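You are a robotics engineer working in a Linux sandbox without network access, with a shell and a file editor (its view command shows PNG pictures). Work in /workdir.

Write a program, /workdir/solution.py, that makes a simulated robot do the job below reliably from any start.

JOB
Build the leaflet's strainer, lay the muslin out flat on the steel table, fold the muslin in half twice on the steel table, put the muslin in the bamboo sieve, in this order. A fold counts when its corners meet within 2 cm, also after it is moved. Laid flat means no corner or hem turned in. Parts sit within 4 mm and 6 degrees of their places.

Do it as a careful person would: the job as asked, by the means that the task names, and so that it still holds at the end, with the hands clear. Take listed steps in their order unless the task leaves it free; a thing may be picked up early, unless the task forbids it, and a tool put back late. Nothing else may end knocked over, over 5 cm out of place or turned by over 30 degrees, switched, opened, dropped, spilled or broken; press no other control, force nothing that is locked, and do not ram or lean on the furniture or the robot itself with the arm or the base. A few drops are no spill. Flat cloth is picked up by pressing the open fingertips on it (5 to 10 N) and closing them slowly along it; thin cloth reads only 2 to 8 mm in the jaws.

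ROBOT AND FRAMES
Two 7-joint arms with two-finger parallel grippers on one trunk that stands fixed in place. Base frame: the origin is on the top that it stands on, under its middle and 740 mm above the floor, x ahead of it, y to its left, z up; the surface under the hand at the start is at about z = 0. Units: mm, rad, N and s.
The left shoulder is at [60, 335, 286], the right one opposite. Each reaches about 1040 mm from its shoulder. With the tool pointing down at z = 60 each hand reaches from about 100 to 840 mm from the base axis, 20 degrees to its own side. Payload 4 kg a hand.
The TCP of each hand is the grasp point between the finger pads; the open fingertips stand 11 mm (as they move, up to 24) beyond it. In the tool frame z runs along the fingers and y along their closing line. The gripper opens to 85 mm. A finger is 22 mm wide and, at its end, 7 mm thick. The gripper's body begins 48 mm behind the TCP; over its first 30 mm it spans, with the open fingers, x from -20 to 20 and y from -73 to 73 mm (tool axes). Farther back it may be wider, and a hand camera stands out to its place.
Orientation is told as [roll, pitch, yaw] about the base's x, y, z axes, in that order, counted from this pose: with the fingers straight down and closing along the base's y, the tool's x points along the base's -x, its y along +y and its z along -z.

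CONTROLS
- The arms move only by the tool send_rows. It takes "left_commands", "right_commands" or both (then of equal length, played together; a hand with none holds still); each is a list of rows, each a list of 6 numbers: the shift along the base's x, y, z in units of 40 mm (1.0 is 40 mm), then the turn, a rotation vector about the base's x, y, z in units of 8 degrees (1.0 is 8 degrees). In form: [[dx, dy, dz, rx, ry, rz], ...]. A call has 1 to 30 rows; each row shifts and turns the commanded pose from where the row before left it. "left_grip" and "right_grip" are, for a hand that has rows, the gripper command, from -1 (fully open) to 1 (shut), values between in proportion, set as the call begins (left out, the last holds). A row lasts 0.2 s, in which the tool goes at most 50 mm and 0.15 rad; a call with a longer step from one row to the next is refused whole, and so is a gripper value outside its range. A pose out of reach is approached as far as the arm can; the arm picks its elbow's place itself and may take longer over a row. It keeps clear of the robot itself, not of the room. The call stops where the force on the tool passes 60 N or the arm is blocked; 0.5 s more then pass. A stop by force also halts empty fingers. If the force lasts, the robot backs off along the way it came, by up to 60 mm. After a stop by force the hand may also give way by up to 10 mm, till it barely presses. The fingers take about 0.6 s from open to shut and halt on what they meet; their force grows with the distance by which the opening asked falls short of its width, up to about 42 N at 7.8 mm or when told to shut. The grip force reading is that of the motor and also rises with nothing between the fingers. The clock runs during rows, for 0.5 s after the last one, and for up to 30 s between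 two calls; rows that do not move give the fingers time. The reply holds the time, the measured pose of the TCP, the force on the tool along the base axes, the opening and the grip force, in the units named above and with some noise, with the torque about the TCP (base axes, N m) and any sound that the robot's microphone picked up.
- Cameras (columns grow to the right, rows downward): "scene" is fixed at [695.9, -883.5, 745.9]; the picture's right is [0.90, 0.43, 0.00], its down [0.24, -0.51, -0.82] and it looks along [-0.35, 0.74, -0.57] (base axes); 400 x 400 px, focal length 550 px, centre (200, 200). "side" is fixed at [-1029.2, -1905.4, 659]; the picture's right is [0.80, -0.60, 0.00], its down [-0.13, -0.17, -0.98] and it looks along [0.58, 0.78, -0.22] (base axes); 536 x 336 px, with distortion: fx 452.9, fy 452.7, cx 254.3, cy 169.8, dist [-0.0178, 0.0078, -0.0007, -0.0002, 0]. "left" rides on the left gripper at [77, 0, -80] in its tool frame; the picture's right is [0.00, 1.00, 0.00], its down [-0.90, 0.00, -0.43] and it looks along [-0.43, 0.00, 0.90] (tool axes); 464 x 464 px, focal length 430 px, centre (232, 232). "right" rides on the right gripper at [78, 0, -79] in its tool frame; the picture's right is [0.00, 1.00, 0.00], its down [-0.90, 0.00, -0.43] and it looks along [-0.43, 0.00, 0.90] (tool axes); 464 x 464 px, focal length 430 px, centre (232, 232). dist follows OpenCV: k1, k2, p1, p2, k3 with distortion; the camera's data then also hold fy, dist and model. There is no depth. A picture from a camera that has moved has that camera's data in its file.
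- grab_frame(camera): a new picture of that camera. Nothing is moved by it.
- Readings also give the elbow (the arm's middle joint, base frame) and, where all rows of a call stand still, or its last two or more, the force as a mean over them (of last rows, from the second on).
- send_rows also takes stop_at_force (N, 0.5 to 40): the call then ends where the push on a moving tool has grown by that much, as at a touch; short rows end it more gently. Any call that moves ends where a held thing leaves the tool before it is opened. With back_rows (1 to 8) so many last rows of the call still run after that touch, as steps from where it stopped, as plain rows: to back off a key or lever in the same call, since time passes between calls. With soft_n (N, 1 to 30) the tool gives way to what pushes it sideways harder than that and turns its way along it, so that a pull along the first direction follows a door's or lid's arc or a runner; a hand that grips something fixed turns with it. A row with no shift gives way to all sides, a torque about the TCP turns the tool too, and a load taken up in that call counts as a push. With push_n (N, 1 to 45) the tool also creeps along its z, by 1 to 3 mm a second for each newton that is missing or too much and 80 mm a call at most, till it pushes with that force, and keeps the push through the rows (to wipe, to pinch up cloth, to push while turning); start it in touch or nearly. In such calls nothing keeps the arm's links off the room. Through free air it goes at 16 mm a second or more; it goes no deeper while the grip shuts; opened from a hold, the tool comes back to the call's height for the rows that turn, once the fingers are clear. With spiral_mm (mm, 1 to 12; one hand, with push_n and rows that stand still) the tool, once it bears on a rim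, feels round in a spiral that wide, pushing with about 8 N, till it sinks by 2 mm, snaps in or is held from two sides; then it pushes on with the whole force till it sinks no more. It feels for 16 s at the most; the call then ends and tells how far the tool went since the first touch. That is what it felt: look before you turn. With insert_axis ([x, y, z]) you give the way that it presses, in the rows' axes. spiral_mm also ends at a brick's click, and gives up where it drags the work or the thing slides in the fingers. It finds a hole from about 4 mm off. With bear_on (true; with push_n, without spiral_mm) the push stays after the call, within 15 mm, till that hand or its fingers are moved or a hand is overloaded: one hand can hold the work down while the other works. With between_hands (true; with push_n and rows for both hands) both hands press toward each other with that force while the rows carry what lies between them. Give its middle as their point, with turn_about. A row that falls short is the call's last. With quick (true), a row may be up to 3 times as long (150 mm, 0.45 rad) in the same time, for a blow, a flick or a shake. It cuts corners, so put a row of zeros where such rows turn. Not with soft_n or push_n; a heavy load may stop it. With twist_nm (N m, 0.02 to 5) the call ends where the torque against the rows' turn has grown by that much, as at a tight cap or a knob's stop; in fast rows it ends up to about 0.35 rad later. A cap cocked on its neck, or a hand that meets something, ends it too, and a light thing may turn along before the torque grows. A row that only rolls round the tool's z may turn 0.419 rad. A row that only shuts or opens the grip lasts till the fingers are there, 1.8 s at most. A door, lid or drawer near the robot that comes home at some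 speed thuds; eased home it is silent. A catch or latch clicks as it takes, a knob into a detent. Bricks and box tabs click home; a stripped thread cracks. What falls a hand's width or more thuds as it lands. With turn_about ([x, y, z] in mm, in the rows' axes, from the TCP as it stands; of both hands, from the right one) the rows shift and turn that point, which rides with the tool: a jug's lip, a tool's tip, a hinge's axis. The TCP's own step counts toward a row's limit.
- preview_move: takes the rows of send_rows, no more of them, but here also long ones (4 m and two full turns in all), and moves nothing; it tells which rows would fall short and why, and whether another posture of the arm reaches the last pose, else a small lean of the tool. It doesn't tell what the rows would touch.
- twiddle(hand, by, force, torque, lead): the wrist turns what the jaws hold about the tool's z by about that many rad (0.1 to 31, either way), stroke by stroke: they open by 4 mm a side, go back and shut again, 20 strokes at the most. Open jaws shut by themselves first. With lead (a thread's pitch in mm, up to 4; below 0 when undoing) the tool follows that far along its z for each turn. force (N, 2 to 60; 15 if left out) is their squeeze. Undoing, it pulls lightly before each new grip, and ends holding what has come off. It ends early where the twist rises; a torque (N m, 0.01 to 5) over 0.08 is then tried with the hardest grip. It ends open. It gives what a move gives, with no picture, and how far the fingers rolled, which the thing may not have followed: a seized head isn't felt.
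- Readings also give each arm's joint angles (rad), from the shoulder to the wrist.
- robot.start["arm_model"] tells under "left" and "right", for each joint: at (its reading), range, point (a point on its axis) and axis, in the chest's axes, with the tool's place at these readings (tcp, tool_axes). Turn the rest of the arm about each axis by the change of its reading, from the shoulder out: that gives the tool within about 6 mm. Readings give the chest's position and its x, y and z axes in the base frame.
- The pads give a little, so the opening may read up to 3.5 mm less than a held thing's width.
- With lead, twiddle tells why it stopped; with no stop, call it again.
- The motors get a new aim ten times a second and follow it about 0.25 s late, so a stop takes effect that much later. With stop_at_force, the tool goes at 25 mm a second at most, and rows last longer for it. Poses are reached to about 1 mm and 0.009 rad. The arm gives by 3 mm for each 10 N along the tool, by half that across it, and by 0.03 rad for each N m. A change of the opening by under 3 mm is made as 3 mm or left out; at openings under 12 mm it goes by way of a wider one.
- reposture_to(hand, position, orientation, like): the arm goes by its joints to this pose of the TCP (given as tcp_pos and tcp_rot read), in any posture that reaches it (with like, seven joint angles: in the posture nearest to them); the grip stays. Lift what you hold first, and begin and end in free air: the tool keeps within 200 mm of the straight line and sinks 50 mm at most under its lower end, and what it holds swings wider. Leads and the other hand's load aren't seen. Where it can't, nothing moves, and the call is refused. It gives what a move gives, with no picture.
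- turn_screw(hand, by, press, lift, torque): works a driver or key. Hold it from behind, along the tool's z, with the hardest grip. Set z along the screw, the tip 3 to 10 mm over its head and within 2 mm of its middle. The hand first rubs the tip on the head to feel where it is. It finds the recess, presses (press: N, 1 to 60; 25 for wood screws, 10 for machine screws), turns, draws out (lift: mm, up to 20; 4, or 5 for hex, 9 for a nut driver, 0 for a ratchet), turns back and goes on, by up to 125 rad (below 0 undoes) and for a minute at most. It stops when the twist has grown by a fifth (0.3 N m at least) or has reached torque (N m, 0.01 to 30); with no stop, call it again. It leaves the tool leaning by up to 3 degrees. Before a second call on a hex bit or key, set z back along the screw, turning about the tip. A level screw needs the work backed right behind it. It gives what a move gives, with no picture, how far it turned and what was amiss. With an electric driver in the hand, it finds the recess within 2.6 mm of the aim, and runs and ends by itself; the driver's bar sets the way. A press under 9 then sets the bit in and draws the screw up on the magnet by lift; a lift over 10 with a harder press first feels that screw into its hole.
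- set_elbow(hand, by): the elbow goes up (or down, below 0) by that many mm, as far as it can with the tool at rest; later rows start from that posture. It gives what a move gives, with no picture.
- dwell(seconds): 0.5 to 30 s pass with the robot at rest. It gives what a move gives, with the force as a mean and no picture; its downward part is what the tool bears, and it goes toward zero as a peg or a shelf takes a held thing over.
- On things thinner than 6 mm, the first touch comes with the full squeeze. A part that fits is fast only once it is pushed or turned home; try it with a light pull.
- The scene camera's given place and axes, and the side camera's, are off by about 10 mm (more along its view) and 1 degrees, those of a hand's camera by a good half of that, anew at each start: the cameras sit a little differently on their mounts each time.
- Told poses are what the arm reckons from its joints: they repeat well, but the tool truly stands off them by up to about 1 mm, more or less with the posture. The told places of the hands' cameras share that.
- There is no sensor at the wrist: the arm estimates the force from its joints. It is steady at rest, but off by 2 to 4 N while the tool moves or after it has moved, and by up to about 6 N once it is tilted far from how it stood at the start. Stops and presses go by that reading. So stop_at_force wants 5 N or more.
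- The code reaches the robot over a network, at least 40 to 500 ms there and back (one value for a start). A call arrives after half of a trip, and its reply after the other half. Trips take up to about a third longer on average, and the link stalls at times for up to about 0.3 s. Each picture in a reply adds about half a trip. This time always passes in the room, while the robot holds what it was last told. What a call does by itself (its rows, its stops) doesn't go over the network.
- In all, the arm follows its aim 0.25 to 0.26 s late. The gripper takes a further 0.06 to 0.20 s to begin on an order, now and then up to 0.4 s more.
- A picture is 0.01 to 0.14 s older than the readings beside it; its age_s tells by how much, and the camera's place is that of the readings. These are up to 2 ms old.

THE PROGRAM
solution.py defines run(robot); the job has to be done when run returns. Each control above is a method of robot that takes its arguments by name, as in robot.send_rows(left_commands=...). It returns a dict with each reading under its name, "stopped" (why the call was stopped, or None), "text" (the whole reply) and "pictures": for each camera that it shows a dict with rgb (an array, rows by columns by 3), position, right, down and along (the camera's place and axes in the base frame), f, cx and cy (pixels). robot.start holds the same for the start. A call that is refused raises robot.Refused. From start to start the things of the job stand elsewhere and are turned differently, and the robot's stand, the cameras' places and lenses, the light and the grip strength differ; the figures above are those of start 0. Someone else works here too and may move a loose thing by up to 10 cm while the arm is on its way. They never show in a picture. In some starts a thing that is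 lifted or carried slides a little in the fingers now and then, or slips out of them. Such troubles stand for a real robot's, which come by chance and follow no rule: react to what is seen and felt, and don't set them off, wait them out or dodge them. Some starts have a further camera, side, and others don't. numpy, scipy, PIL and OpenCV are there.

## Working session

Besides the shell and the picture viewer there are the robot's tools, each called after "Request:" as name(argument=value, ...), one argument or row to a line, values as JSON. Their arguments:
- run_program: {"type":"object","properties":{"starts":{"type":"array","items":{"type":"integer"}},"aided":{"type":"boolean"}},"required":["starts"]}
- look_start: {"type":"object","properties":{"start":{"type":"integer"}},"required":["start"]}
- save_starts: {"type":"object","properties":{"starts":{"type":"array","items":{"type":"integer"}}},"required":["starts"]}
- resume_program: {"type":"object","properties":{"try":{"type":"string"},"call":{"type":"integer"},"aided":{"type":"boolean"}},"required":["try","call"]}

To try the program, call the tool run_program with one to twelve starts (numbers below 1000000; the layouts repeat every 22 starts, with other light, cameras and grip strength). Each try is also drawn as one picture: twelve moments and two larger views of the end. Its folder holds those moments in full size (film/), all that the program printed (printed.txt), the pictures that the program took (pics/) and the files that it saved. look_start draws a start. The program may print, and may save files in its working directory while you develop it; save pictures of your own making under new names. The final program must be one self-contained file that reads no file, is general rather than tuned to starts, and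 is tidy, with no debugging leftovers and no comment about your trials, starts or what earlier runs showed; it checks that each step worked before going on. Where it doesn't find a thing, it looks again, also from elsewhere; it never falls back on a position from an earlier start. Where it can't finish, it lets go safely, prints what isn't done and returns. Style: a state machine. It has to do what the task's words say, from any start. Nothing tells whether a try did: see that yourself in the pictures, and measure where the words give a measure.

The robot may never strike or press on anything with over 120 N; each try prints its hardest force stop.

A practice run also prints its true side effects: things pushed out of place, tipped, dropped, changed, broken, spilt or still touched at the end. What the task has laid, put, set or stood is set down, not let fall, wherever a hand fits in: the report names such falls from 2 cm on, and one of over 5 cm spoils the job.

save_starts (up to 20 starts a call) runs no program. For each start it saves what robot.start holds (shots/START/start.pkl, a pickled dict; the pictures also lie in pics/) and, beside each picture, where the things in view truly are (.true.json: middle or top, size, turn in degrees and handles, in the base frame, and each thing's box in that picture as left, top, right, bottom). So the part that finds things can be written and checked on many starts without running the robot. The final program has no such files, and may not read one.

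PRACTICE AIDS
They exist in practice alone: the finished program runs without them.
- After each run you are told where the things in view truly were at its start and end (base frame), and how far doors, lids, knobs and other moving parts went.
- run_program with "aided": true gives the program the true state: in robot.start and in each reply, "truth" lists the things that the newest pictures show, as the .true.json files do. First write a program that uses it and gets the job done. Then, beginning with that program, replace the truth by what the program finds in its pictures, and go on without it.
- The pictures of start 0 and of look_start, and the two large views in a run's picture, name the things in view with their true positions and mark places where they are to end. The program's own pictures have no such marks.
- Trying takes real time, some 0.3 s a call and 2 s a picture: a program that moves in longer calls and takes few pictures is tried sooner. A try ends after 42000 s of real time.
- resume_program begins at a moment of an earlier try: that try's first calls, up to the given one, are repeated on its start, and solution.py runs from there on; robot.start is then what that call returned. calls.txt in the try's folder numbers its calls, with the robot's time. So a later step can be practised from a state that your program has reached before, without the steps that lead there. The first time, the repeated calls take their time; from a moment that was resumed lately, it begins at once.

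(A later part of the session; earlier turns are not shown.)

```bash
cd /workdir; cat src/10_geometry.py src/40_motion.py
```

```text
"""Builds the strainer, spreads the muslin, folds it twice and lays it in the sieve.

Lengths are in mm and angles in degrees, in the base frame. A pose is an array
[x, y, z, yaw, pitch, roll]; for a thing, x, y, z is the middle of its underside.
"""
import copy
import itertools
import re
from collections import Counter
from contextlib import suppress
from dataclasses import dataclass, field
from enum import Enum
from functools import cached_property
from typing import Callable

import cv2
import numpy as np
from scipy.ndimage import gaussian_filter1d
from scipy.optimize import least_squares
from scipy.signal import find_peaks
from scipy.spatial.transform import Rotation

HANDS = ("left", "right")
OTHER = {"left": "right", "right": "left"}
SIDE = {"left": 1, "right": -1}
YAW, PITCH, ROLL = 3, 4, 5


class Setback(Exception):
    """A step did not work, but may be tried again."""


# ---------------------------------------------------------------- geometry

def pose(x=0.0, y=0.0, z=0.0, yaw=0.0, pitch=0.0, roll=0.0):
    return np.array([x, y, z, yaw, pitch, roll], float)


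def axes_of(p):
    """The rotation matrix of a pose."""
    (cy, cp, cr), (sy, sp, sr) = np.cos(np.radians(p[3:])), np.sin(np.radians(p[3:]))
    return np.array([[cy * cp, cy * sp * sr - sy * cr, cy * sp * cr + sy * sr],
                     [sy * cp, sy * sp * sr + cy * cr, sy * sp * cr - cy * sr],
                     [-sp, cp * sr, cp * cr]])


def to_base(p, points):
    return np.asarray(points, float) @ axes_of(p).T + p[:3]


def to_local(p, points):
    return (np.asarray(points, float) - p[:3]) @ axes_of(p)


def pose_from(place, axes, yaw_near):
    roll, pitch, yaw = Rotation.from_matrix(axes).as_euler("xyz", degrees=True)
    return pose(*place, yaw_near + wrap(yaw - yaw_near), pitch, roll)


def placed(frame, local):
    """A pose that is given in this frame, in the base frame."""
    return pose_from(to_base(frame, local[:3]), axes_of(frame) @ axes_of(local), frame[3] + local[3])


def seen_from(frame, p):
    """A pose that is given in the base frame, in this frame."""
    return pose_from(to_local(frame, p[:3]), axes_of(frame).T @ axes_of(p), p[3] - frame[3])


def wrap(angle, period=360.0):
    return (angle + period / 2) % period - period / 2


def length(v):
    return np.linalg.norm(v, axis=-1)


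def unit(v):
    v = np.asarray(v, float)
    return v / (length(v)[..., None] + 1e-9)


def heading(v):
    return np.degrees(np.arctan2(v[1], v[0]))


def direction(angle):
    return np.array([np.cos(np.radians(angle)), np.sin(np.radians(angle))])


def across(v):
    """A vector of the plane, turned a quarter to the left."""
    return np.stack([-v[..., 1], v[..., 0]], axis=-1)


def at_height(points, z):
    points = np.asarray(points, float)[..., :2]
    return np.concatenate([points, np.broadcast_to(z, points.shape[:-1])[..., None]], axis=-1)


def box_corners(box):
    return np.array(list(itertools.product(*box)), float)


def between(a, b, count):
    """So many evenly spaced poses after a, up to b."""
    return a + np.multiply.outer(np.arange(1, count + 1) / count, b - a)


# ---------------------------------------------------------------- room and reach

SHOULDER = {hand: np.array([60.0, 335.0 * SIDE[hand], 286.0]) for hand in HANDS}
UPPER_ARM, FOREARM, HAND_LENGTH = 421, 314, 310
WIDE_OPEN, PINCH_OPENING = 85, 36
FINGERTIPS = 24   # how far the shut fingertips stand beyond the grasp point
PARKED = {"left": pose(400, 420, 320, 150), "right": pose(400, -440, 320, 210)}
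ASIDE = pose(300, -640, 420, 150)   # the right hand's place while the left one is over the pan


def holding(tip):
    """The hand's pose in which its fingertips have this pose, with their lowest edge at its height."""
    edge = np.abs(axes_of(tip)[2, :2]) @ [11, 8]
    return pose(*to_base(tip, [0, 0, FINGERTIPS]) + [0, 0, edge], *tip[3:])


def tip_of(p):
    """The other way round."""
    return 2 * p - holding(p)


def fingertips(p):
    return to_base(p, [0, 0, -FINGERTIPS])[:2]


def hand_balls(p, opening):
    """Balls (x, y, z, radius) that fill a hand, its camera and its wrist."""
    finger = opening / 2
    balls = [(-78, 0, 100, 20), (45, 0, 105, 24), (0, 0, 125, 40), (0, 0, 175, 38), (0, 0, 225, 38),
             (0, 0, 275, 48), (0, 0, 310, 55)]
    for side in (-1, 1):
        balls += [(-55, 28 * side, 155, 26), (0, 48 * side, 72, 22), (0, (finger + 18) * side, 32, 17),
                  (0, (finger + 2) * side, -6, 10)]
    balls = np.array(balls, float)
    return np.column_stack([to_base(p, balls[:, :3]), balls[:, 3]])


def gap(balls, others):
    return (length(balls[:, None, :3] - others[:, :3]) - balls[:, None, 3] - others[:, 3]).min()


def wrist_of(hand, p):
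    """Where the wrist is, from the shoulder."""
    return to_base(p, [0, 0, HAND_LENGTH]) - SHOULDER[hand]


def unwound(hand, p):
    """The pose with its yaw counted within the one turn that the wrist can make."""
    bearing = heading(wrist_of(hand, p))
    return pose(*p[:3], bearing + (p[3] - bearing) % 360, *p[4:])


def forearm_to(wrist):
    """The forearm's direction, with the elbow up."""
    reach = length(wrist)
    bend = np.clip((FOREARM ** 2 + reach ** 2 - UPPER_ARM ** 2) / (2 * FOREARM * reach), -1, 1)
    slope = np.arcsin(wrist[2] / reach) - np.arccos(bend)
    return np.append(unit(wrist[:2]) * np.cos(slope), np.sin(slope))


def arm_balls(hand, p, opening):
    """Balls that fill an arm and its hand."""
    wrist = wrist_of(hand, p)
    elbow = wrist - FOREARM * forearm_to(wrist)
    points = np.vstack([between(wrist, elbow, 4), between(elbow, 0.5 * elbow, 2)])
    return np.vstack([hand_balls(p, opening), np.column_stack([points + SHOULDER[hand], np.full(len(points), 55)])])


def strain(hand, p):
    """0 where the arm takes this pose with ease, 1 or more at its limits."""
    wrist = wrist_of(hand, p)
    reach, out = length(wrist), length(wrist[:2])
    kink = np.degrees(np.arccos(np.clip(-forearm_to(wrist) @ axes_of(p)[:, 2], -1, 1)))
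    twist = abs(p[3] - heading(wrist) - 180)
    return max(0.0, (300 - reach) / 45, (reach - 680) / 42, (270 - out) / 110, (kink - 95) / 20,
               (twist - 140) / 30, (abs(heading(wrist)) - 80) / 30)


class Room:
    """What the hands have to keep clear of."""

    POSTS = ((0, 0, 62, 120), (0, 0, 35, 800), (60, 330, 50, 340), (60, -330, 50, 340))  # x, y, radius, height

    def __init__(self):
        self.wall, self.right_edge, self.left_edge = np.inf, -np.inf, np.inf
        self.things = []

    def distances(self, points, ignore=()):
        """From each point to the nearest obstacle other than the table top."""
        nearest = self.wall - points[:, 0]
        for x, y, radius, height in self.POSTS:
            nearest = np.minimum(nearest, np.maximum(length(points[:, :2] - [x, y]) - radius, points[:, 2] - height))
        for thing in self.things:
            if thing not in ignore:
                local = to_local(thing.pose, points)
                for low, high in np.transpose(thing.shape.boxes, (0, 2, 1)):
                    beyond = np.maximum(low - local, local - high)
                    nearest = np.minimum(nearest, length(np.maximum(beyond, 0)) + np.minimum(beyond.max(axis=1), 0))
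        return nearest

    def solids(self):
        """The corners of everything that may block a view."""
        ring = direction(np.arange(0, 360, 30)).T
        posts = [np.vstack([at_height([x, y] + radius * ring, z) for z in (0, min(height, 340))])
                 for x, y, radius, height in self.POSTS]
        return posts + [thing.solids(4)[0] if thing.shape is LEAFLET else np.vstack(thing.solids(4)) for thing in self.things]

    def clearance(self, balls, ignore=()):
        return (self.distances(balls[:, :3], ignore) - balls[:, 3]).min()


def awkwardness(room, poses, ignore=()):
    """Near 0 where the hands take these poses with ease and in the clear, over 1 at the limit."""
    cost, bodies = 0.0, []
    for hand, p in poses.items():
        balls = arm_balls(hand, p, PINCH_OPENING)
        radii = balls[:, 3]
        off_table = np.where(radii > 10, np.maximum(balls[:, 2], balls[:, 1] - room.left_edge), np.inf)
        free = np.minimum(room.distances(balls[:, :3], ignore), off_table) - radii
        cost += strain(hand, p) ** 4 + 7 * max(0, 1 - (free / np.clip(1.3 * radii - 5, 12, 32)).min()) ** 2
        bodies.append(balls)
    if len(poses) > 1:
        crossed = (poses["right"] - poses["left"])[1]
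        cost += (max(0, 35 - gap(*bodies)) / 18) ** 2 + (max(0, crossed) / 200) ** 2
    return cost


def find_way(start, goal, clear, moving):
    """Waypoints for a pair of hands: straight, else over the top, else where branches from both ends meet."""
    if clear(start, goal):
        return [goal]
    trees = [[start]], [[goal]]
    for rise in (0, 70, 150):
        up, over = start.copy(), goal.copy()
        up[:, 2] = over[:, 2] = np.maximum(start, goal)[:, 2] + rise * moving[:, 0]
        if clear(start, up) and clear(goal, over):
            if clear(up, over):
                return [up, over, goal]
            trees[0].append([start, up])
            trees[1].append([goal, over])
    chance = np.random.default_rng(0)
    for k in range(2500):
        near, far = trees[k % 2], trees[1 - k % 2]
        branch = near[int(len(near) * chance.random() ** 2)]
        stride = chance.normal(size=(2, 6)) * pose(70, 70, 60, 25) * chance.random()
        node = branch[-1] + chance.random((2, 6)) ** 3 * (far[0][0] - branch[-1]) + moving * stride
        if clear(branch[-1], node):
            near.append(branch + [node])
            other = min(far, key=lambda other: length(other[-1] - node).sum() * (1 + chance.random()))
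            if clear(node, other[-1]):
                way, kept = (near[-1] + other[::-1])[::1 - 2 * (k % 2)], [0]
                while kept[-1] < len(way) - 1:
                    reached = (j for j in range(len(way) - 1, kept[-1] + 1, -1) if clear(way[kept[-1]], way[j]))
                    kept.append(next(reached, kept[-1] + 1))
                return [way[j] for j in kept[1:]]
    return None


def eye_pose(target, distance, yaw, tilt=0.0):
    """The hand's pose in which its camera looks at the target, so far tilted from straight down."""
    p = pose(yaw=yaw, pitch=25.5 - tilt)
    p[:3] = to_base(pose(*target, yaw, -tilt), [0, 0, distance]) - axes_of(p) @ [-77, 0, 80]
    return p


# ---------------------------------------------------------------- the arms

class Slipped(Setback):
    """What a hand held has left it."""


class Arms:
    def __init__(self, robot, room):
        self.robot, self.room = robot, room
        self.readings = robot.start
        self.mounts = {hand: pose() for hand in HANDS}
        self.casts = {}
        self.last_yaw = {hand: 180.0 for hand in HANDS}

    def pose(self, hand):
        roll, pitch, yaw = np.degrees(self.readings[hand + "_tcp_rot"])
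        yaw = self.last_yaw[hand] + wrap(yaw - self.last_yaw[hand])
        return pose(*self.readings[hand + "_tcp_pos"], yaw, pitch, roll)

    def opening(self, hand):
        return self.readings[hand + "_gripper_width"]

    def force(self, hand):
        return np.array(self.readings[hand + "_contact_force"], float)

    def balls(self, hand):
        return hand_balls(self.pose(hand), self.opening(hand))

    def play(self, paths, grips=None, despite_slips=False, **options):
        """Takes the hands through their poses, one a row. Tells whether a touch ended it early."""
        options.update({hand + "_grip": 1 - 2 * opening / WIDE_OPEN for hand, opening in (grips or {}).items()})
        done, aims = 0, {hand: self.pose(hand) for hand in paths}
        while done < max(map(len, paths.values())):
            commands = {}
            for hand, path in paths.items():
                poses = np.vstack([aims[hand], path[done:done + 30]])
                turns = Rotation.from_matrix([axes_of(b) @ axes_of(a).T for a, b in zip(poses, poses[1:])])
                rows = np.hstack([np.diff(poses[:, :3], axis=0) / 40, turns.as_rotvec(degrees=True) / 8])
                commands[hand + "_commands"], aims[hand] = rows.tolist(), poses[-1]
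            self.readings = self.robot.send_rows(**commands, **options)
            stopped = self.readings["stopped"]
            row = re.search(r"stopped in row (\d+)", self.readings["text"])
            done += int(row[1]) if row else 30
            self.last_yaw.update({hand: path[:done][-1][YAW] for hand, path in paths.items()})
            if stopped and "left the tool" in stopped:
                if not despite_slips:
                    raise Slipped(stopped)
                aims = {hand: self.pose(hand) for hand in paths}
            elif stopped:
                if not options.keys() & {"stop_at_force", "spiral_mm"}:
                    raise Setback(stopped)
                return True
        return False

    def move(self, routes, step=45.0, grips=None, rest=1, **options):
        """Moves each hand in straight lines through its pose or poses, `step` mm a row."""
        routes = {hand: np.vstack([self.pose(hand), route]) for hand, route in routes.items()}
        paths = {hand: [] for hand in routes}
        for k in range(1, max(map(len, routes.values()))):
            legs = {hand: route[[min(k - 1, len(route) - 1), min(k, len(route) - 1)]] for hand, route in routes.items()}
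            count = max(max(length((b - a)[:3]) / step, length((b - a)[3:]) / max(7.5, step / 6)) for a, b in legs.values())
            for hand, (a, b) in legs.items():
                paths[hand].extend(between(a, b, int(count) + 1))
        return self.play({hand: path + path[-1:] * rest for hand, path in paths.items()}, grips, **options)

    def shift(self, hands, by, **options):
        return self.move({hand: self.pose(hand) + pose(*by) for hand in hands}, **options)

    def grip(self, hands, opening, **options):
        self.shift(hands, (0, 0, 0), grips={hand: opening for hand in hands}, **{"rest": 0, **options})

    def route(self, goals, opening=None, load=None, ignore=()):
        """For each of these hands, the poses by which it gets to its goal in the clear, with the balls of its load."""
        start = np.array([self.pose(hand) for hand in HANDS])
        goal = np.array([goals.get(hand, p) for hand, p in zip(HANDS, start)])

        def trouble(pair):
            bodies, values = [], []
            for hand, p in zip(HANDS, pair):
                balls = arm_balls(hand, p, opening if hand in goals and opening else self.opening(hand))
                if hand in goals and load is not None:
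                    balls = np.vstack([balls, np.column_stack([to_base(p, load[:, :3]), load[:, 3]])])
                if hand in goals:
                    values += [15 - self.room.clearance(balls, ignore), 70 - (balls[:, 2] - balls[:, 3]).min(),
                               30 * (strain(hand, p) - 0.9)]
                bodies.append(balls)
            return np.array(values + [20 - gap(*bodies)])

        ends = [(end, np.maximum(trouble(end), 0) + 2) for end in (start, goal)]

        def limits(pair):
            """Only near its ends may the way be as tight as they are."""
            return np.max([tight if length((pair - end)[:, :3]).max() < 90 else np.minimum(tight, 10) for end, tight in ends], axis=0)

        def clear(a, b):
            pairs = between(a, b, int(length(b - a).max() / 20) + 1)
            return all((trouble(pair) < limits(pair)).all() for pair in itertools.chain(pairs[::-5], pairs))

        way = find_way(start, goal, clear, np.array([[hand in goals] for hand in HANDS]))
        if way is None:
            raise Setback("there is no clear way for the hands")
        return {hand: [pair[HANDS.index(hand)] for pair in way] for hand in goals}

    def travel(self, goals, opening=None):
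        """Takes empty hands through free air, and straightens an arm whose elbow has drifted on the way."""
        grips = None if opening is None else {hand: opening for hand in goals}
        self.move(self.route(goals, opening), grips=grips, rest=2)
        for hand, goal in goals.items():
            awry = abs(self.readings[hand + "_joint angles"][2]) > 0.9 or length(self.pose(hand) - goal) > 8
            balls = self.balls(hand)
            if awry and goal[2] > 200 and min(self.room.clearance(balls), gap(balls, self.balls(OTHER[hand]))) > 90:
                with suppress(self.robot.Refused):
                    self.reposture(hand, goal)
        self.check_arrival(goals)

    def check_arrival(self, goals):
        for hand, goal in goals.items():
            if length(self.pose(hand) - goal) > 8:
                raise Setback(f"the {hand} hand fell short of its place")

    def reposture(self, hand, p):
        """Goes to a pose in free air, with the elbow up and the wrist unwound."""
        bearing = heading(wrist_of(hand, p))
        like = [-SIDE[hand] * np.radians(bearing), 0.2, 0, 1.6, 0, 1.3, -SIDE[hand] * np.radians(p[3] - bearing - 180)]
        self.readings = self.robot.reposture_to(hand=hand, position=p[:3].tolist(), like=[float(v) for v in like],
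                                                orientation=np.radians(wrap(p[:2:-1])).tolist())
        self.last_yaw[hand] = p[3]

    def park(self, *hands):
        away = {hand: PARKED[hand] for hand in hands if length(self.pose(hand) - PARKED[hand]) > 8}
        if away:
            self.travel(away)

    def drag(self, hand, path, opening):
        """Presses the fingertips on what lies under them in the first of these poses, and slides it through the others."""
        self.park(OTHER[hand])
        self.travel({hand: path[0] + pose(z=90)}, opening)
        self.move({hand: path[0] + pose(z=30)}, rest=0)
        self.move({hand: path[0] + pose(z=4)}, step=10, stop_at_force=9)
        self.shift([hand], (0, 0, 0), rest=6, push_n=7)
        self.move({hand: self.pose(hand) + np.subtract(path[1:], path[0])}, step=10, push_n=7, despite_slips=True)
        self.shift([hand], (0, 0, 90), step=25, despite_slips=True)

    def settle(self):
        """Sets down whatever the hands hold, and takes them out of the way."""
        holders = [hand for hand in HANDS if 0.4 < self.opening(hand) < 22]
        if holders:
            self.shift(holders, (0, 0, 28 - min(self.pose(hand)[2] for hand in holders)), step=10,
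                       stop_at_force=9, despite_slips=True)
            self.grip(holders, PINCH_OPENING, rest=1)
        low = [hand for hand in HANDS if self.pose(hand)[2] < 200]
        if low:
            self.shift(low, (0, 0, 70), step=25)
        self.park(*HANDS)

    def viewpoint(self, hand, target, distance, yaws=range(0, 360, 30), tilts=(0, 12, 25)):
        """The easiest pose for looking at the target, from nearer if need be. The first of the tilts is preferred."""
        def cost(p):
            balls = hand_balls(p, WIDE_OPEN)
            tight = max(0, 30 - self.room.clearance(balls), 50 - gap(balls, self.balls(OTHER[hand])))
            return (3 * strain(hand, p) ** 2 + tight / 10 + abs(p[3] - self.pose(hand)[3]) / 400
                    + abs(p[4] - poses[0][4]) / 60)

        for nearer in range(0, 121, 30):
            poses = [unwound(hand, eye_pose(target, distance - nearer, yaw, tilt)) for tilt in tilts for yaw in yaws]
            best = min(poses, key=cost)
            if strain(hand, best) < 0.85:
                break
        return best

    def look(self, hand):
        picture = self.robot.grab_frame(camera=hand)["pictures"][hand]
        view = View(picture, hand, self.mounts[hand], self.casts.get(hand))
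        for box in finger_boxes(self.opening(hand)):
            view.hide(to_base(self.pose(hand), box_corners(box)))
        for *centre, radius in self.balls(OTHER[hand]):
            view.hide(centre + box_corners([(-radius, radius)] * 3) @ view.told_axes.T)
        return view

    def look_from(self, viewpoints):
        self.travel(viewpoints, WIDE_OPEN)
        return [self.look(hand) for hand in viewpoints]

    def look_at(self, hand, *where, **how):
        return self.look_from({hand: self.viewpoint(hand, *where, **how)})[0]
```

```bash
cd /workdir; cat src/30_outline.py; cat tmp/lay.py; cat tools/fe.py; cat tools/fs.py; cat tools/t_rig.py; ls runs | tail -14
```

```text
# ---------------------------------------------------------------- the muslin's outline

FINE = Grid((-20, -340), (700, 520), 1.5)


@dataclass
class Tip:
    """A place where the outline comes to a point."""
    place: np.ndarray
    outward: np.ndarray
    angle: float
    index: int


@dataclass
class Outline:
    points: np.ndarray   # 2 mm apart, anticlockwise
    hidden: np.ndarray   # those of them beyond which no camera could see

    @cached_property
    def area(self):
        return cv2.contourArea(self.points)

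    @cached_property
    def middle(self):
        moments = cv2.moments(self.points)
        return np.array([moments["m10"], moments["m01"]]) / moments["m00"]

    @cached_property
    def box(self):
        """The corners of the smallest rectangle round it, anticlockwise, with a long side first."""
        corners = cv2.boxPoints(cv2.minAreaRect(self.points)).astype(float)
        corners = corners[np.argsort(heading((corners - corners.mean(axis=0)).T))]
        return np.roll(corners, -length(np.diff(corners[:3], axis=0)).argmax(), axis=0)

    @cached_property
    def size(self):
        return length(np.diff(self.box[:3], axis=0))

    @cached_property
    def corners(self):
        """Where the lines of its four sides meet, in the order of the box's corners."""
        lines = []
        for a, b in zip(self.box, np.roll(self.box, -1, axis=0)):
            along, inside = (self.points - a) @ (b - a) / length(b - a) ** 2, (self.points - self.middle) @ across(b - a)
            side = self.points[(np.abs(along - 0.5) < 0.38) & (inside < 0)]
            way, point = cv2.fitLine(side, cv2.DIST_HUBER, 0, 0.01, 0.01).reshape(2, 2)
            lines.append(np.cross([*point, 1], [*way, 0]))
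        meetings = np.cross(np.roll(lines, 1, axis=0), lines)
        return meetings[:, :2] / meetings[:, 2:]

    @cached_property
    def sides(self):
        return length(np.roll(self.corners, -1, axis=0) - self.corners)

    @cached_property
    def dents(self):
        """How far the outline stays from each of its corners."""
        return length(self.corners[:, None] - self.points).min(axis=1)

    @cached_property
    def tips(self):
        behind, ahead = (unit(sum(np.roll(self.points, way * k, axis=0) - self.points for k in range(8, 22)))
                         for way in (1, -1))
        angles = (heading(behind.T) - heading(ahead.T)) % 360
        sharpest = np.min([np.roll(angles, k) for k in range(-11, 12)], axis=0)
        return [Tip(self.points[k].astype(float), -unit(behind[k] + ahead[k]), angles[k], k)
                for k in np.flatnonzero((angles == sharpest) & (angles < 155))]

    def stretch(self, first, second):
        """The outline's points from one tip on to another."""
        return np.roll(self.points, -first.index, axis=0)[:(second.index - first.index) % len(self.points) + 1]


def find_cloth(views, room):
    """The outline of what is warm in colour in every view of it and has a sharp edge, unlike the steel's reflections."""
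    x, y = FINE.points.transpose(2, 0, 1)
    on_table = (x < room.wall - 10) & (y < room.left_edge - 6)
    maps, proofs = [], 0
    for view in views:
        for solid in room.solids():
            view.hide(solid)
        glare = cv2.GaussianBlur(view.rgb[..., 0], (0, 0), 0.8) > 246
        maps.append(view.from_above(np.maximum(view.warmth, np.where(glare, 0.06, -1)), FINE, 2))
        proofs = proofs + view.from_above(2 - glare, FINE, 2)[0]
    seen = on_table & (proofs > 1.5)
    warmth = np.min([np.where(clear, warm, 1) for warm, clear in maps], axis=0) * seen
    disc = cv2.getStructuringElement(cv2.MORPH_ELLIPSE, (9, 9))
    smooth = cv2.GaussianBlur(warmth, (0, 0), 1)
    contrast = np.max([cv2.morphologyEx(cv2.GaussianBlur(warm, (0, 0), 1), cv2.MORPH_GRADIENT, disc)
                       * cv2.erode(np.uint8(clear), disc, iterations=2) for warm, clear in maps], axis=0)
    best, core = 3.0, None
    for level in np.arange(0.015, 0.061, 0.005):
        patches = cv2.morphologyEx(np.uint8((smooth > level) & (smooth < 0.13)), cv2.MORPH_OPEN, np.ones((3, 3)))
        for rim in cv2.findContours(patches, cv2.RETR_EXTERNAL, cv2.CHAIN_APPROX_NONE)[0]:
            score = (np.minimum(contrast[rim[:, 0, 1], rim[:, 0, 0]], 0.06) - 0.025).sum()
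            if score > best and cv2.contourArea(rim) * FINE.cell ** 2 > 2500:
                best, core = score, cv2.fillPoly(np.zeros_like(patches), [rim], 1)
    if core is None:
        return None
    high, low = cv2.dilate(smooth, disc), cv2.erode(smooth, disc)
    edge = (2 * warmth > high + low) & (high - low > 0.025)
    cloth = (cv2.dilate(core, disc) & edge) | cv2.erode(core, np.ones((3, 3)))
    rim = max(cv2.findContours(cloth, cv2.RETR_EXTERNAL, cv2.CHAIN_APPROX_NONE)[0], key=len)[:, 0]
    points = gaussian_filter1d(FINE.place(rim), 1.2, axis=0, mode="wrap")
    run = np.cumsum(length(points - np.roll(points, 1, axis=0)))
    points = np.column_stack([np.interp(np.arange(0, run[-1], 2), run, v, period=run[-1]) for v in points.T])
    hidden = sample(cv2.erode(np.uint8(seen), disc), FINE.pixel(points)[None])[0] < 0.5
    return Outline(np.float32(points), points[hidden])


def hem_beyond(view, point, outward, reach):
    """How far beyond the point the outermost sharp edge lies in a close view, or None. The steel's reflections are blurred."""
    steps = np.arange(-reach, reach, 0.3)
    lines = point + steps[:, None] * outward + np.arange(-8.5, 9, 0.5)[:, None, None] * across(outward)
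    pixels = view.project(at_height(lines, 2))
    colours = sample(np.sqrt(view.balanced), pixels).reshape(7, 5, -1, 3).mean(axis=1)
    colours += 2 * (colours - colours.mean(axis=2, keepdims=True))
    fine, coarse = (gaussian_filter1d(colours, width, axis=1, order=1) for width in (2, 9))
    visible = cv2.erode(sample(view.clear, pixels), np.ones((1, 15))).reshape(7, 5, -1).min(axis=1) > 0.99
    found = []
    for sharpness in (length(fine) - length(coarse)) * visible:
        peaks, _ = find_peaks(sharpness, height=max(0.15, 0.2 * sharpness.max()))
        found.extend(steps[peaks[-1:]])
    if len(found) > 3 and np.sort(np.abs(found - np.median(found)))[3] < 3:
        return np.median(found)
    return None
exec(open('/workdir/tools/lib.py').read())
import os
rooms={}
for d in sorted(glob.glob('/workdir/runs/0[4-7]*')):
    if os.path.exists(d+'/state.pk'):
        try: rooms[int(d.split('start')[-1])%22]=room_of(d)
        except Exception as e: pass
if __name__=='__main__':
  print(LEAFLET.boxes)
  ims=[]
  for k in sorted(rooms):
    r=rooms[k]; print(k, round(r.wall),round(r.right_edge),round(r.left_edge), r.things[0].pose[[0,1,3]], r.things[2].pose[[0,1,3]])
    G=Grid((-50,-520),(760,560),4); D=r.distances(at_height(G.points,10).reshape(-1,3)).reshape(G.points.shape[:2])
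    im=np.dstack([np.where(D<0,0,200)]*3).astype(np.uint8); im[G.points[...,1]>r.left_edge]=(90,90,200)
    x,y=G.points.transpose(2,0,1); im[(abs(x-310)<157)&(abs(y-r.left_edge+195)<157)]//=np.array([1,1,3],np.uint8)
    ims.append(im[::-1,::-1].copy())
  mont(ims,6,'/workdir/tmp/v.png',[str(k) for k in sorted(rooms)])
# fe.py RUN...: fold errors in the lane frame (u along crease = +x, v away from the crease); top minus bottom
import sys,glob,re,json,numpy as np
np.set_printoptions(precision=0,suppress=True,linewidth=200)
f=lambda a:str(np.round(a).astype(int).tolist()).replace(' ','')
rows={0:[],1:[]}
for d in sorted(sum((glob.glob(f'/workdir/runs/{a}*') for a in sys.argv[1:]),[])):
    on=None; C0=None
    for l in open(d+'/log.txt'):
        b=l.split('] ',1)[-1]; m=re.search(r'\[\[[-\d, \[\]]*?\]\]',b); C=m and np.array(json.loads(m[0]),float)
        if b.startswith('LOOK') and C is not None:
            if on is not None and C0 is not None:
                k,E=on; u=(E[0]-E[1])/np.linalg.norm(E[0]-E[1]); v=np.array([-u[1],u[0]])
                L=(C0[:,:2]-E.mean(0))@np.array([u,v]).T; top=L[:,1]>0; X=np.c_[L[:,0],abs(L[:,1])]
                if top.sum()==2:
                    T=np.flatnonzero(top); T=T[np.argsort(L[T,0])] if k==0 else T[np.argsort(C0[T,2])]
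                    B=[min((j for j in range(4) if not top[j] and (j-t)%2),key=lambda j:abs(L[j,0]-L[t,0])) for t in T]
                    ex=X[T]-X[B]; got=(C[T]-C[B])[:,:2]; rows[k].append((f'{d[-12:]} g{g} exp {f(ex)} got {f(got)} diff {f(got-ex)} z {f(C0[T,2])}{f(C0[B,2])}>{f(C[T,2])}{f(C[B,2])}',ex,got))
            on=None; C0=C
        elif b.startswith('FOLD') and 'None' not in b: on=int(b[5]),np.array([float(x) for x in re.findall(r'-?\d+\.?\d*',b[b.rindex('([['):])[:4]]).reshape(2,2)
        elif b.startswith('pinched'): g=b[9:b.index(']')].replace(' ','')
        elif b.startswith('SETBACK'): on=None
for k in rows:
    print('fold',k+1)
    for r in rows[k]: print(r[0])
    if rows[k]: print('median exp',f(np.median([r[1] for r in rows[k]],axis=0)),'diff',f(np.median([r[2]-r[1] for r in rows[k]],axis=0)))
# fold summary of a run: fs.py RUN [snap letters]
import sys,glob,re,json,numpy as np
AB=dict(UNFOLD='UN',LAY_OUT='LAY',SMOOTH='sm',SHIFT='SH',FOLD='F',TURN='tu',STOW='ST')
def corners(b):
    m=re.search(r'\[\[[-\d, \[\]]*?\]\]',b); return np.array(json.loads(m[0])) if m else None
def gaps(C,folds):
    D=np.linalg.norm(C[:,None]-C,axis=2); P=np.linalg.norm((C[:,None]-C)[...,:2],axis=2)
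    if folds==2: return f'<{P.max():.0f}/{D.max():.0f}>'
    pr=min((((0,1),(2,3)),((0,3),(1,2))),key=lambda pr:sum(D[p] for p in pr))
    return '<'+','.join(f'{P[p]:.0f}/{D[p]:.0f}' for p in pr)+'>'
for d in sorted(glob.glob(f'/workdir/runs/{sys.argv[1]}*')):
    L=open(d+'/log.txt').read().split('\n'); s='== '+d[-11:]; folds=0; last=''
    for l in L:
        n=l[1:].split(' ')[0]; b=re.sub(r'\s+',' ',l.split('] ',1)[-1])
        if b.startswith('VAR'): s+=' '+re.sub("[{}':, ]",'',b[4:])
        elif b.startswith('BUILT'): s+=' r'+re.search(r' r(\d+)',l)[1]
        elif b.startswith('STATE') and b[6:] in AB:
            if b[6:] in ('FOLD','FOLD_AGAIN','STOW'): print(s); s='  '
            s+=f' {AB[b[6:]]}'+(f'@{n}' if b[6:] not in ('SMOOTH','TURN') else ''); folds*=b[6:]!='LAY_OUT'
        elif b.startswith('STATE') and b[6:] not in ('SURVEY','INSPECT','ADD_BATTEN','ADD_SIEVE','ASSESS','VERIFY'): s+=f' {b[6:]}@{n}'
        elif b.startswith('FOLD'): folds=int(b[5])+1; s+=f'#{folds}'
        elif b.startswith('WIPE'): s+=b[5]
        elif b.startswith('GRASP'): s+=('T' if b[6]=='4' else 'H')+('f' if 'True' in b else '')+('q' if 'quick' in b else '')
        elif b.startswith('pinched') and folds: s+=' g'+b[9:b.index(']')].replace(' ','')
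        elif b.startswith('UNREA'): s+='X'
        elif b.startswith('stroke'): s+='.'
        elif b.startswith('snap') and len(sys.argv)>2 and b[5] in sys.argv[2] and folds==2 and corners(b) is not None: s+=f'\n      {n}{b[5]} '+str(corners(b).tolist()).replace(' ','')
        elif b.startswith('LOOK'):
            C=corners(b); s+=f' {b.split()[2][1:]}'+(gaps(C,folds) if folds and C is not None else '')
        elif b.startswith('END'): s+=' END'+(gaps(corners(b),2) if corners(b) is not None else '')
        elif b.startswith('SETBACK'):
            s+=' !'+(b[-22:] if b!=last else ''); last=b
        elif 'Error' in b: s+=' '+b
    print(s+' r'+re.search(r' r(\d+)',L[-2])[1])
# dry run of solution.py's muslin actions on logged pictures, with arms that just arrive
import sys,os,glob,time,pickle
os.chdir('/workdir/tmp')
src=open('/workdir/tools/lib.py').read().replace("for f in sorted(glob.glob('/workdir/src/[1-8]*.py'))","for f in ['/workdir/solution.py']")
exec(src)
def note(*a): print(*[round(float(x),2) if isinstance(x,(float,np.floating)) else re.sub(r'np.float64|\n','',str(x))[:150] for x in a])
RNG=np.random.default_rng(int(sys.argv[3]) if len(sys.argv)>3 else 0)
d=glob.glob(f'/workdir/runs/{sys.argv[1]}')[0]; room=room_of(d)
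class FR:
    def grab_frame(s,**k): pass
class FA(Arms):
    def __init__(s): s.room=room; s.P=dict(PARKED); s.readings={'stopped':None}; s.robot=FR(); s.rows=0
    def pose(s,h): return s.P[h].copy()
    def opening(s,h): return 2
    def force(s,h): return np.zeros(3)
    def play(s,paths,*a,**k): s.P.update({h:p[-1] for h,p in paths.items()}); s.rows+=max(map(len,paths.values()))+4; return False
    def travel(s,goals,opening=None): s.move(s.route(goals,opening))
    def look(s,h): return VS[h=='right']
L=[l for l in open(d+'/log.txt') if ' LOOK ' in l]; files=sorted(glob.glob(d+'/p*.pkl')); M=Muslin(FA(),room)
for a in sys.argv[2].split(','):
    j,f,act=a.split(':'); l=L[int(j)]; n=int(l[1:].split()[0]); k=int(l.split('LOOK ')[1].split()[0])
    VS=[loadc(x,room) for x in [x for x in files if int(x.split('/p')[-1][:-4])<=n][-k:]]
    M.outline=find_cloth(VS,room); M.place=M.outline.middle; M.folds=int(f); M.loose=4-(M.folds==2); M.wiped=set(); M.misses=1; M.facing=heading(M.outline.corners[2]-M.outline.corners[1]); M.flaws=[]; t=time.time(); M.arms.rows=0
    getattr(M,act)(*[room.things[2]]*(act=='stow')); print('--',act,'cpu',round(time.time()-t),'robot',M.arms.rows//5)
086_start149
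087_start149
088_start154
088_start155
088_start156
088_start157
088_start158
088_start159
088_start160
088_start161
088_start162
088_start163
088_start164
088_start174
```

```bash
cd /workdir; python3 tools/fs.py 088; python3 tools/fe.py 088 07[89] 080; python3 tmp/lay.py
```

```text
== 88_start154  r296 .22 LAY@119T .88 sm.... .96
   F@161#1 g1.6,1.6 .49<7/7,9/9> tu .49<7/7,9/9>
   F@186#2 g4.0,2.8 .26<19/19> UN@203 g2.4 .55<376/376> SH@220 .54<376/376> SH@236 .55<376/376> LAY@246H .72 LAY@260H .72 LAY@275H .91 sm... !s now the measured one .93 sm.... .93 r2724
== 88_start155  !s now the measured one r283 .2 LAY@117T .72 LAY@133H .82 LAY@153H .92 sm.. .93 sm.. .93
   F@204#1 g1.6,1.6 .5<4/5,6/6> tu !row can; nothing moved .49<4/5,6/6> tu .49<4/5,5/5>
   F@249#2 !middle is out of reach SH@249 .49<309/309>
   F@259#2 ! SH@259 .49<311/311>
   F@269#2 ! SH@269 .46<313/313>
   F@282#2 ! SH@282 .49<313/313>
   F@292#2 ! SH@292 .49<310/310>
   F@305#2 ! SH@305 .48<313/313>
   F@318#2 ! SH@318 .49<313/313>
   F@328#2 ! SH@328 .48<306/306>
   F@341#2 ! SH@341 .49<310/310>
   F@351#2 ! SH@351 .47<311/311>
   F@361#2 ! r2356
== 88_start156  r337 .21 LAY@121T .67 LAY@136H .85 sm..X. .89 sm..X. .9 LAY@193Hf .77 SH@212 .87 sm.... .92
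   F@249#1 g2.0,2.0 .49<22/23,21/23> UN@264 g2.0 .42<149/149,194/194> SH@280 .4<149/149,162/165> SH@293 .63<209/209,171/174> SH@306 .73<275/275,193/193> LAY@319H .96 sm.. .97 r2690
== 88_start157  r289 .23 LAY@118T .46 LAY@136T .97
   F@152#1 g1.6,4.4 .49<17/24,3/7> tu .49<17/24,4/7>
   F@179#2 g2.8,2.4 .26<24/27> UN@196 g2.4 .53<378/379> SH@214 .54<380/380> LAY@224T .67 LAY@239H .94 sm.. .94 sm. .91 LAY@280Hf .96 sm.X .96
   F@305#1 !middle is out of reach SH@305 .96<298/298,298/298> SH@321 .94<305/305,275/275> r2604
== 88_start158  !s now the measured one r327 .24 LAY@141T .69 LAY@156H .85 sm...... .95
   F@207#1 g3.1,2.0 .49<12/12,4/4> tu .49<13/13,3/4>
   F@232#2 g3.9,2.7 .27<45/46> LAY@249T .35 LAY@263T .43 LAY@278T .38 LAY@292T .33 LAY@306T .3 r2639
== 88_start159  r312 .23 LAY@117T .76 LAY@132Hq .95 sm.. .96
   F@160#1 g1.5,1.5 .49<4/4,6/8> tu .49<4/4,6/8>
   F@185#2 g2.7,3.0 .25<14/14> UN@204 g1.9 .74<417/417> SH@220 .74<411/411> LAY@230H .94 sm.. .95
   F@260#1 g1.9,1.9 .49<2/2,8/8> tu .49<3/3,7/7>
   F@286#2 g3.0,2.7 .24<5/12>
   ST@303 g2.7 END<7/11> r2781
== 88_start160  !s now the measured one r355 .22 LAY@141T !ot between the fingers .22 LAY@157T .44 LAY@173T .56 LAY@187H .59 LAY@201H .7 LAY@217H .92 sm.... .94 sm.. .94
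   F@269#1 g2.0,2.0 .47<5/11,13/24> tu .48<5/11,12/24>
   F@294#2 g3.1,4.1 .24<14/29>
   ST@311 g2.7 END<19/24> r2716
== 88_start161  !ot between the fingers r368 .27 LAY@143Tq .75 LAY@157H .93 sm.... .93 sm.. .94
   F@216#1 g1.6,1.6 .5<6/6,6/6> tu .49<6/6,6/6>
   F@242#2 g5.2,3.1 .25<17/20> UN@259 g1.6 .35<252/253> LAY@272T .31 LAY@287T .61 LAY@303H .95 sm...... .94 r2867
== 88_start162  r313 .22 LAY@121T .69 LAY@137H .94
   F@152#1 g1.6,7.6 .49<11/14,8/8> tu .48<11/14,8/8>
   F@179#2 g2.7,2.7 .25<16/16>
   ST@196 g2.7 END<12/12> r1601
== 88_start163  r298 .19 LAY@120T .74 LAY@136H .96
   F@151#1 g1.5,2.4 .48<7/15,9/10> tu .48<8/14,10/10>
   F@176#2 g3.5,3.3 .25<19/20> UN@193 g2.9 .67<361/361> SH@210 .68<357/357> LAY@220H .75 LAY@234Hq .92 sm.... .95
   F@275#1 g1.5,1.5 .49<27/27,19/20> UN@291 g0.9 .39<270/271,146/146> SH@307 .41<271/271,144/144> r2617
== 88_start164  !en is not where it was r346 .21 LAY@139T .81 LAY@155H .36 SH@176 .39 LAY@187T .46 LAY@202T !row can; nothing moved .17 LAY@219T .41 LAY@233Tq .4 LAY@247T .42 LAY@264T .82 sm.... .92 r2707
== 88_start174  r324 .23 LAY@122Tq !s now the measured one .26 LAY@136Tq .37 LAY@152Tq .62 LAY@168Hq .94 sm.. .93
   F@198#1 !middle is out of reach SH@198 .95<297/297,307/307>
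   F@208#1 ! SH@208 .95<300/300,307/307>
   F@221#1 ! SH@221 .92<298/298,308/308> sm.. .93<304/304,306/307>
   F@252#1 ! SH@252 .96<302/302,308/308>
   F@265#1 ! SH@265 .96<307/307,305/306>
   F@275#1 ! SH@275 .96<305/305,307/307>
   F@288#1 ! SH@288 .97<308/308,307/307>
   F@301#1 ! SH@301 .95<308/308,305/305>
   F@315#1 ! SH@315 .96<305/305,307/307>
   F@328#1 ! SH@328 .95<307/307,308/308>
   F@341#1 ! r2124
fold 1
079_start142 g2.0,3.9 exp [[-2,-25],[-20,-8]] got [[-1,-10],[13,-4]] diff [[1,15],[33,4]] z [1,15][2,9]>[2,17][3,1]
079_start144 g1.9,3.7 exp [[-3,7],[8,-6]] got [[-1,-21],[2,-21]] diff [[2,-28],[-6,-15]] z [1,14][16,15]>[2,17][1,1]
079_start146 g1.4,2.2 exp [[0,-3],[-3,-6]] got [[-7,-6],[-7,-1]] diff [[-7,-3],[-4,5]] z [7,1][4,1]>[8,3][1,5]
079_start147 g1.9,1.6 exp [[4,9],[16,8]] got [[1,-2],[12,2]] diff [[-3,-11],[-4,-6]] z [1,2][1,9]>[8,1][1,1]
079_start148 g1.9,3.5 exp [[-3,-4],[-9,-5]] got [[-6,-5],[-11,-3]] diff [[-3,-1],[-2,2]] z [1,1][1,3]>[6,5][10,4]
079_start149 g2.0,5.5 exp [[-5,-12],[-11,-9]] got [[-2,-6],[-10,-6]] diff [[3,6],[1,3]] z [10,1][1,1]>[14,2][7,7]
079_start150 g1.5,2.0 exp [[-8,-23],[-8,0]] got [[-7,-27],[-11,2]] diff [[1,-4],[-3,2]] z [6,1][10,13]>[7,3][3,6]
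079_start151 g1.9,1.9 exp [[-10,-7],[-3,-14]] got [[-5,-2],[-8,-7]] diff [[5,5],[-5,7]] z [3,1][1,6]>[3,6][1,7]
079_start153 g6.4,2.0 exp [[8,-3],[3,5]] got [[-2,-8],[-8,11]] diff [[-10,-5],[-11,6]] z [17,4][1,1]>[20,4][11,9]
088_start154 g1.6,1.6 exp [[9,-3],[12,-12]] got [[6,-4],[7,-5]] diff [[-3,-1],[-5,7]] z [1,1][3,4]>[4,1][4,1]
088_start155 g1.6,1.6 exp [[10,8],[0,-4]] got [[6,1],[-2,-4]] diff [[-4,-7],[-2,0]] z [4,1][1,3]>[6,3][5,1]
088_start156 g2.0,2.0 exp [[-28,6],[-19,-16]] got [[-12,-19],[-17,-12]] diff [[16,-25],[2,4]] z [1,15][21,5]>[6,12][3,3]
088_start157 g1.6,4.4 exp [[11,-7],[3,3]] got [[14,-9],[3,1]] diff [[3,-2],[0,-2]] z [16,8][15,2]>[18,7][1,1]
088_start158 g3.1,2.0 exp [[6,1],[16,-25]] got [[0,4],[6,-10]] diff [[-6,3],[-10,15]] z [1,1][1,13]>[9,1][7,3]
088_start159 g1.5,1.5 exp [[-2,-5],[10,-8]] got [[-3,-3],[4,-4]] diff [[-1,2],[-6,4]] z [1,2][1,3]>[5,6][6,1]
088_start159 g1.9,1.9 exp [[-1,-5],[8,-7]] got [[0,-2],[0,-8]] diff [[1,3],[-8,-1]] z [1,4][1,1]>[4,14][3,13]
088_start160 g2.0,2.0 exp [[-9,-2],[0,-2]] got [[-8,-10],[-4,3]] diff [[1,-8],[-4,5]] z [15,3][1,6]>[23,11][3,1]
088_start161 g1.6,1.6 exp [[-18,-2],[4,-6]] got [[-6,-1],[3,-5]] diff [[12,1],[-1,1]] z [1,2][1,1]>[13,5][11,5]
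088_start162 g1.6,7.6 exp [[-5,3],[0,-10]] got [[-7,4],[-9,-7]] diff [[-2,1],[-9,3]] z [1,8][1,18]>[13,9][11,1]
088_start163 g1.5,2.4 exp [[1,-5],[-3,-1]] got [[6,-7],[-1,-7]] diff [[5,-2],[2,-6]] z [1,17][1,1]>[8,21][5,8]
088_start163 g1.5,1.5 exp [[-23,-5],[-10,12]] got [[-19,-4],[-14,23]] diff [[4,1],[-4,11]] z [2,7][8,15]>[8,3][3,2]
median exp [[-2,-3],[0,-6]] diff [[1,-1],[-4,3]]
fold 2
078_start137 g3.6,3.1 exp [[6,-4],[9,9]] got [[2,3],[0,7]] diff [[-4,7],[-9,-2]] z [5,6][1,2]>[8,9][4,3]
079_start142 g4.5,8.1 exp [[-3,2],[3,14]] got [[-22,4],[-12,4]] diff [[-19,2],[-15,-10]] z [2,4][17,1]>[6,8][1,4]
079_start144 g8.7,4.3 exp [[1,2],[4,1]] got [[3,-1],[-1,0]] diff [[2,-3],[-5,-1]] z [1,2][1,17]>[8,11][10,1]
079_start146 g8.3,3.6 exp [[2,-12],[-2,2]] got [[16,-21],[-6,-3]] diff [[14,-9],[-4,-5]] z [1,8][5,3]>[5,15][2,5]
079_start147 g3.5,3.2 exp [[3,9],[-1,-4]] got [[1,4],[-3,0]] diff [[-2,-5],[-2,4]] z [1,8][1,1]>[7,13][4,5]
079_start148 g3.2,5.1 exp [[10,8],[12,-9]] got [[-3,7],[5,-3]] diff [[-13,-1],[-7,6]] z [6,10][5,4]>[15,14][1,3]
079_start149 g8.7,3.5 exp [[-1,-8],[0,2]] got [[11,-16],[-1,-3]] diff [[12,-8],[-1,-5]] z [7,14][7,2]>[11,17][4,7]
079_start150 g4.0,3.5 exp [[6,-8],[-22,10]] got [[-10,2],[-43,17]] diff [[-16,10],[-21,7]] z [2,7][6,3]>[9,10][6,3]
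079_start151 g3.7,3.7 exp [[4,-5],[9,8]] got [[5,-7],[2,4]] diff [[1,-2],[-7,-4]] z [1,2][7,6]>[6,9][4,1]
079_start153 g6.0,3.2 exp [[4,-8],[-15,3]] got [[9,-9],[-3,-4]] diff [[5,-1],[12,-7]] z [11,20][9,4]>[18,26][1,2]
088_start154 g4.0,2.8 exp [[4,-14],[3,-1]] got [[-8,-1],[-11,15]] diff [[-12,13],[-14,16]] z [4,5][1,1]>[4,4][1,2]
088_start157 g2.8,2.4 exp [[2,3],[-8,-16]] got [[-13,18],[-18,-1]] diff [[-15,15],[-10,15]] z [1,18][1,7]>[1,19][2,1]
088_start158 g3.9,2.7 exp [[-4,0],[10,-7]] got [[-26,24],[12,-6]] diff [[-22,24],[2,1]] z [7,9][3,1]>[9,1][1,1]
088_start159 g2.7,3.0 exp [[-5,2],[-7,4]] got [[-11,5],[-8,11]] diff [[-6,3],[-1,7]] z [5,6][5,1]>[7,8][6,7]
088_start159 g3.0,2.7 exp [[1,3],[5,3]] got [[-2,0],[5,1]] diff [[-3,-3],[0,-2]] z [3,4][13,14]>[10,12][2,1]
088_start160 g3.1,4.1 exp [[12,-12],[0,-1]] got [[6,-10],[-10,5]] diff [[-6,2],[-10,6]] z [3,24][1,11]>[8,28][6,1]
088_start161 g5.2,3.1 exp [[-4,-3],[0,0]] got [[-11,11],[-5,7]] diff [[-7,14],[-5,7]] z [11,13][6,6]>[12,7][2,1]
088_start162 g2.7,2.7 exp [[-4,-4],[8,11]] got [[2,-7],[-5,9]] diff [[6,-3],[-13,-2]] z [11,12][1,9]>[13,15][8,5]
088_start163 g3.5,3.3 exp [[3,4],[4,-3]] got [[-6,18],[-5,-1]] diff [[-9,14],[-9,2]] z [5,8][8,20]>[6,13][2,1]
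median exp [[2,-3],[3,2]] diff [[-6,2],[-7,1]]
(((0, 8), (-210, 210), (0, 297)), ((0, 165), (-160, 160), (90, 200)))
0 731 -506 400 [ 518.  -167.    -4.5] [ 340.3 -369.4   -0.5]
1 680 -404 499 [449. -32.  -3.] [ 290.9 -269.3   -0.1]
2 728 -506 397 [ 500.  -170.    -4.5] [ 341.3 -368.1   -0.5]
3 728 -503 400 [ 494.  -122.     1.5] [ 339.4 -367.1    0.9]
4 728 -455 448 [ 494.  -134.     1.5] [ 339.7 -319.4    0.1]
5 728 -455 448 [ 482.  -128.    -1.5] [ 338.7 -319.9    0.5]
6 728 -455 448 [ 518.  -137.     1.5] [ 340.3 -320.     0.3]
7 728 -455 448 [497.  -92.   -1.5] [ 339.1 -319.8    0.7]
8 731 -455 451 [ 512.  -113.    -4.5] [ 342.  -319.    -0.8]
9 728 -503 400 [ 524. -107.   -3.] [ 339.5 -369.5    0. ]
10 706 -455 448 [ 506. -128.    6.] [ 339.8 -320.1    0.3]
11 725 -455 451 [ 509.  -155.    -1.5] [ 341.6 -318.9    0.3]
12 731 -455 448 [ 506.  -173.    -1.5] [ 340.5 -318.6   -0. ]
13 719 -455 448 [ 515. -149.   -6.] [ 341.6 -319.8   -0.1]
14 731 -455 451 [ 494.  -176.    -1.5] [ 341.7 -317.5   -0. ]
15 728 -503 400 [ 515.  -188.     1.5] [ 339.2 -369.3    0.6]
16 731 -455 448 [ 518.  -191.    -1.5] [ 341.2 -318.5    0.5]
17 697 -455 448 [ 497.  -176.     4.5] [ 338.8 -319.3    0.2]
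18 728 -503 400 [ 503.  -161.    -4.5] [ 340.1 -370.8   -0.2]
19 728 -455 451 [ 491. -143.    3.] [ 340.6 -320.    -0. ]
20 680 -503 400 [ 443. -116.    3.] [ 290.5 -369.2   -0.1]
21 724 -455 448 [ 524.  -101.     1.5] [ 340.7 -320.7    0.1]
```

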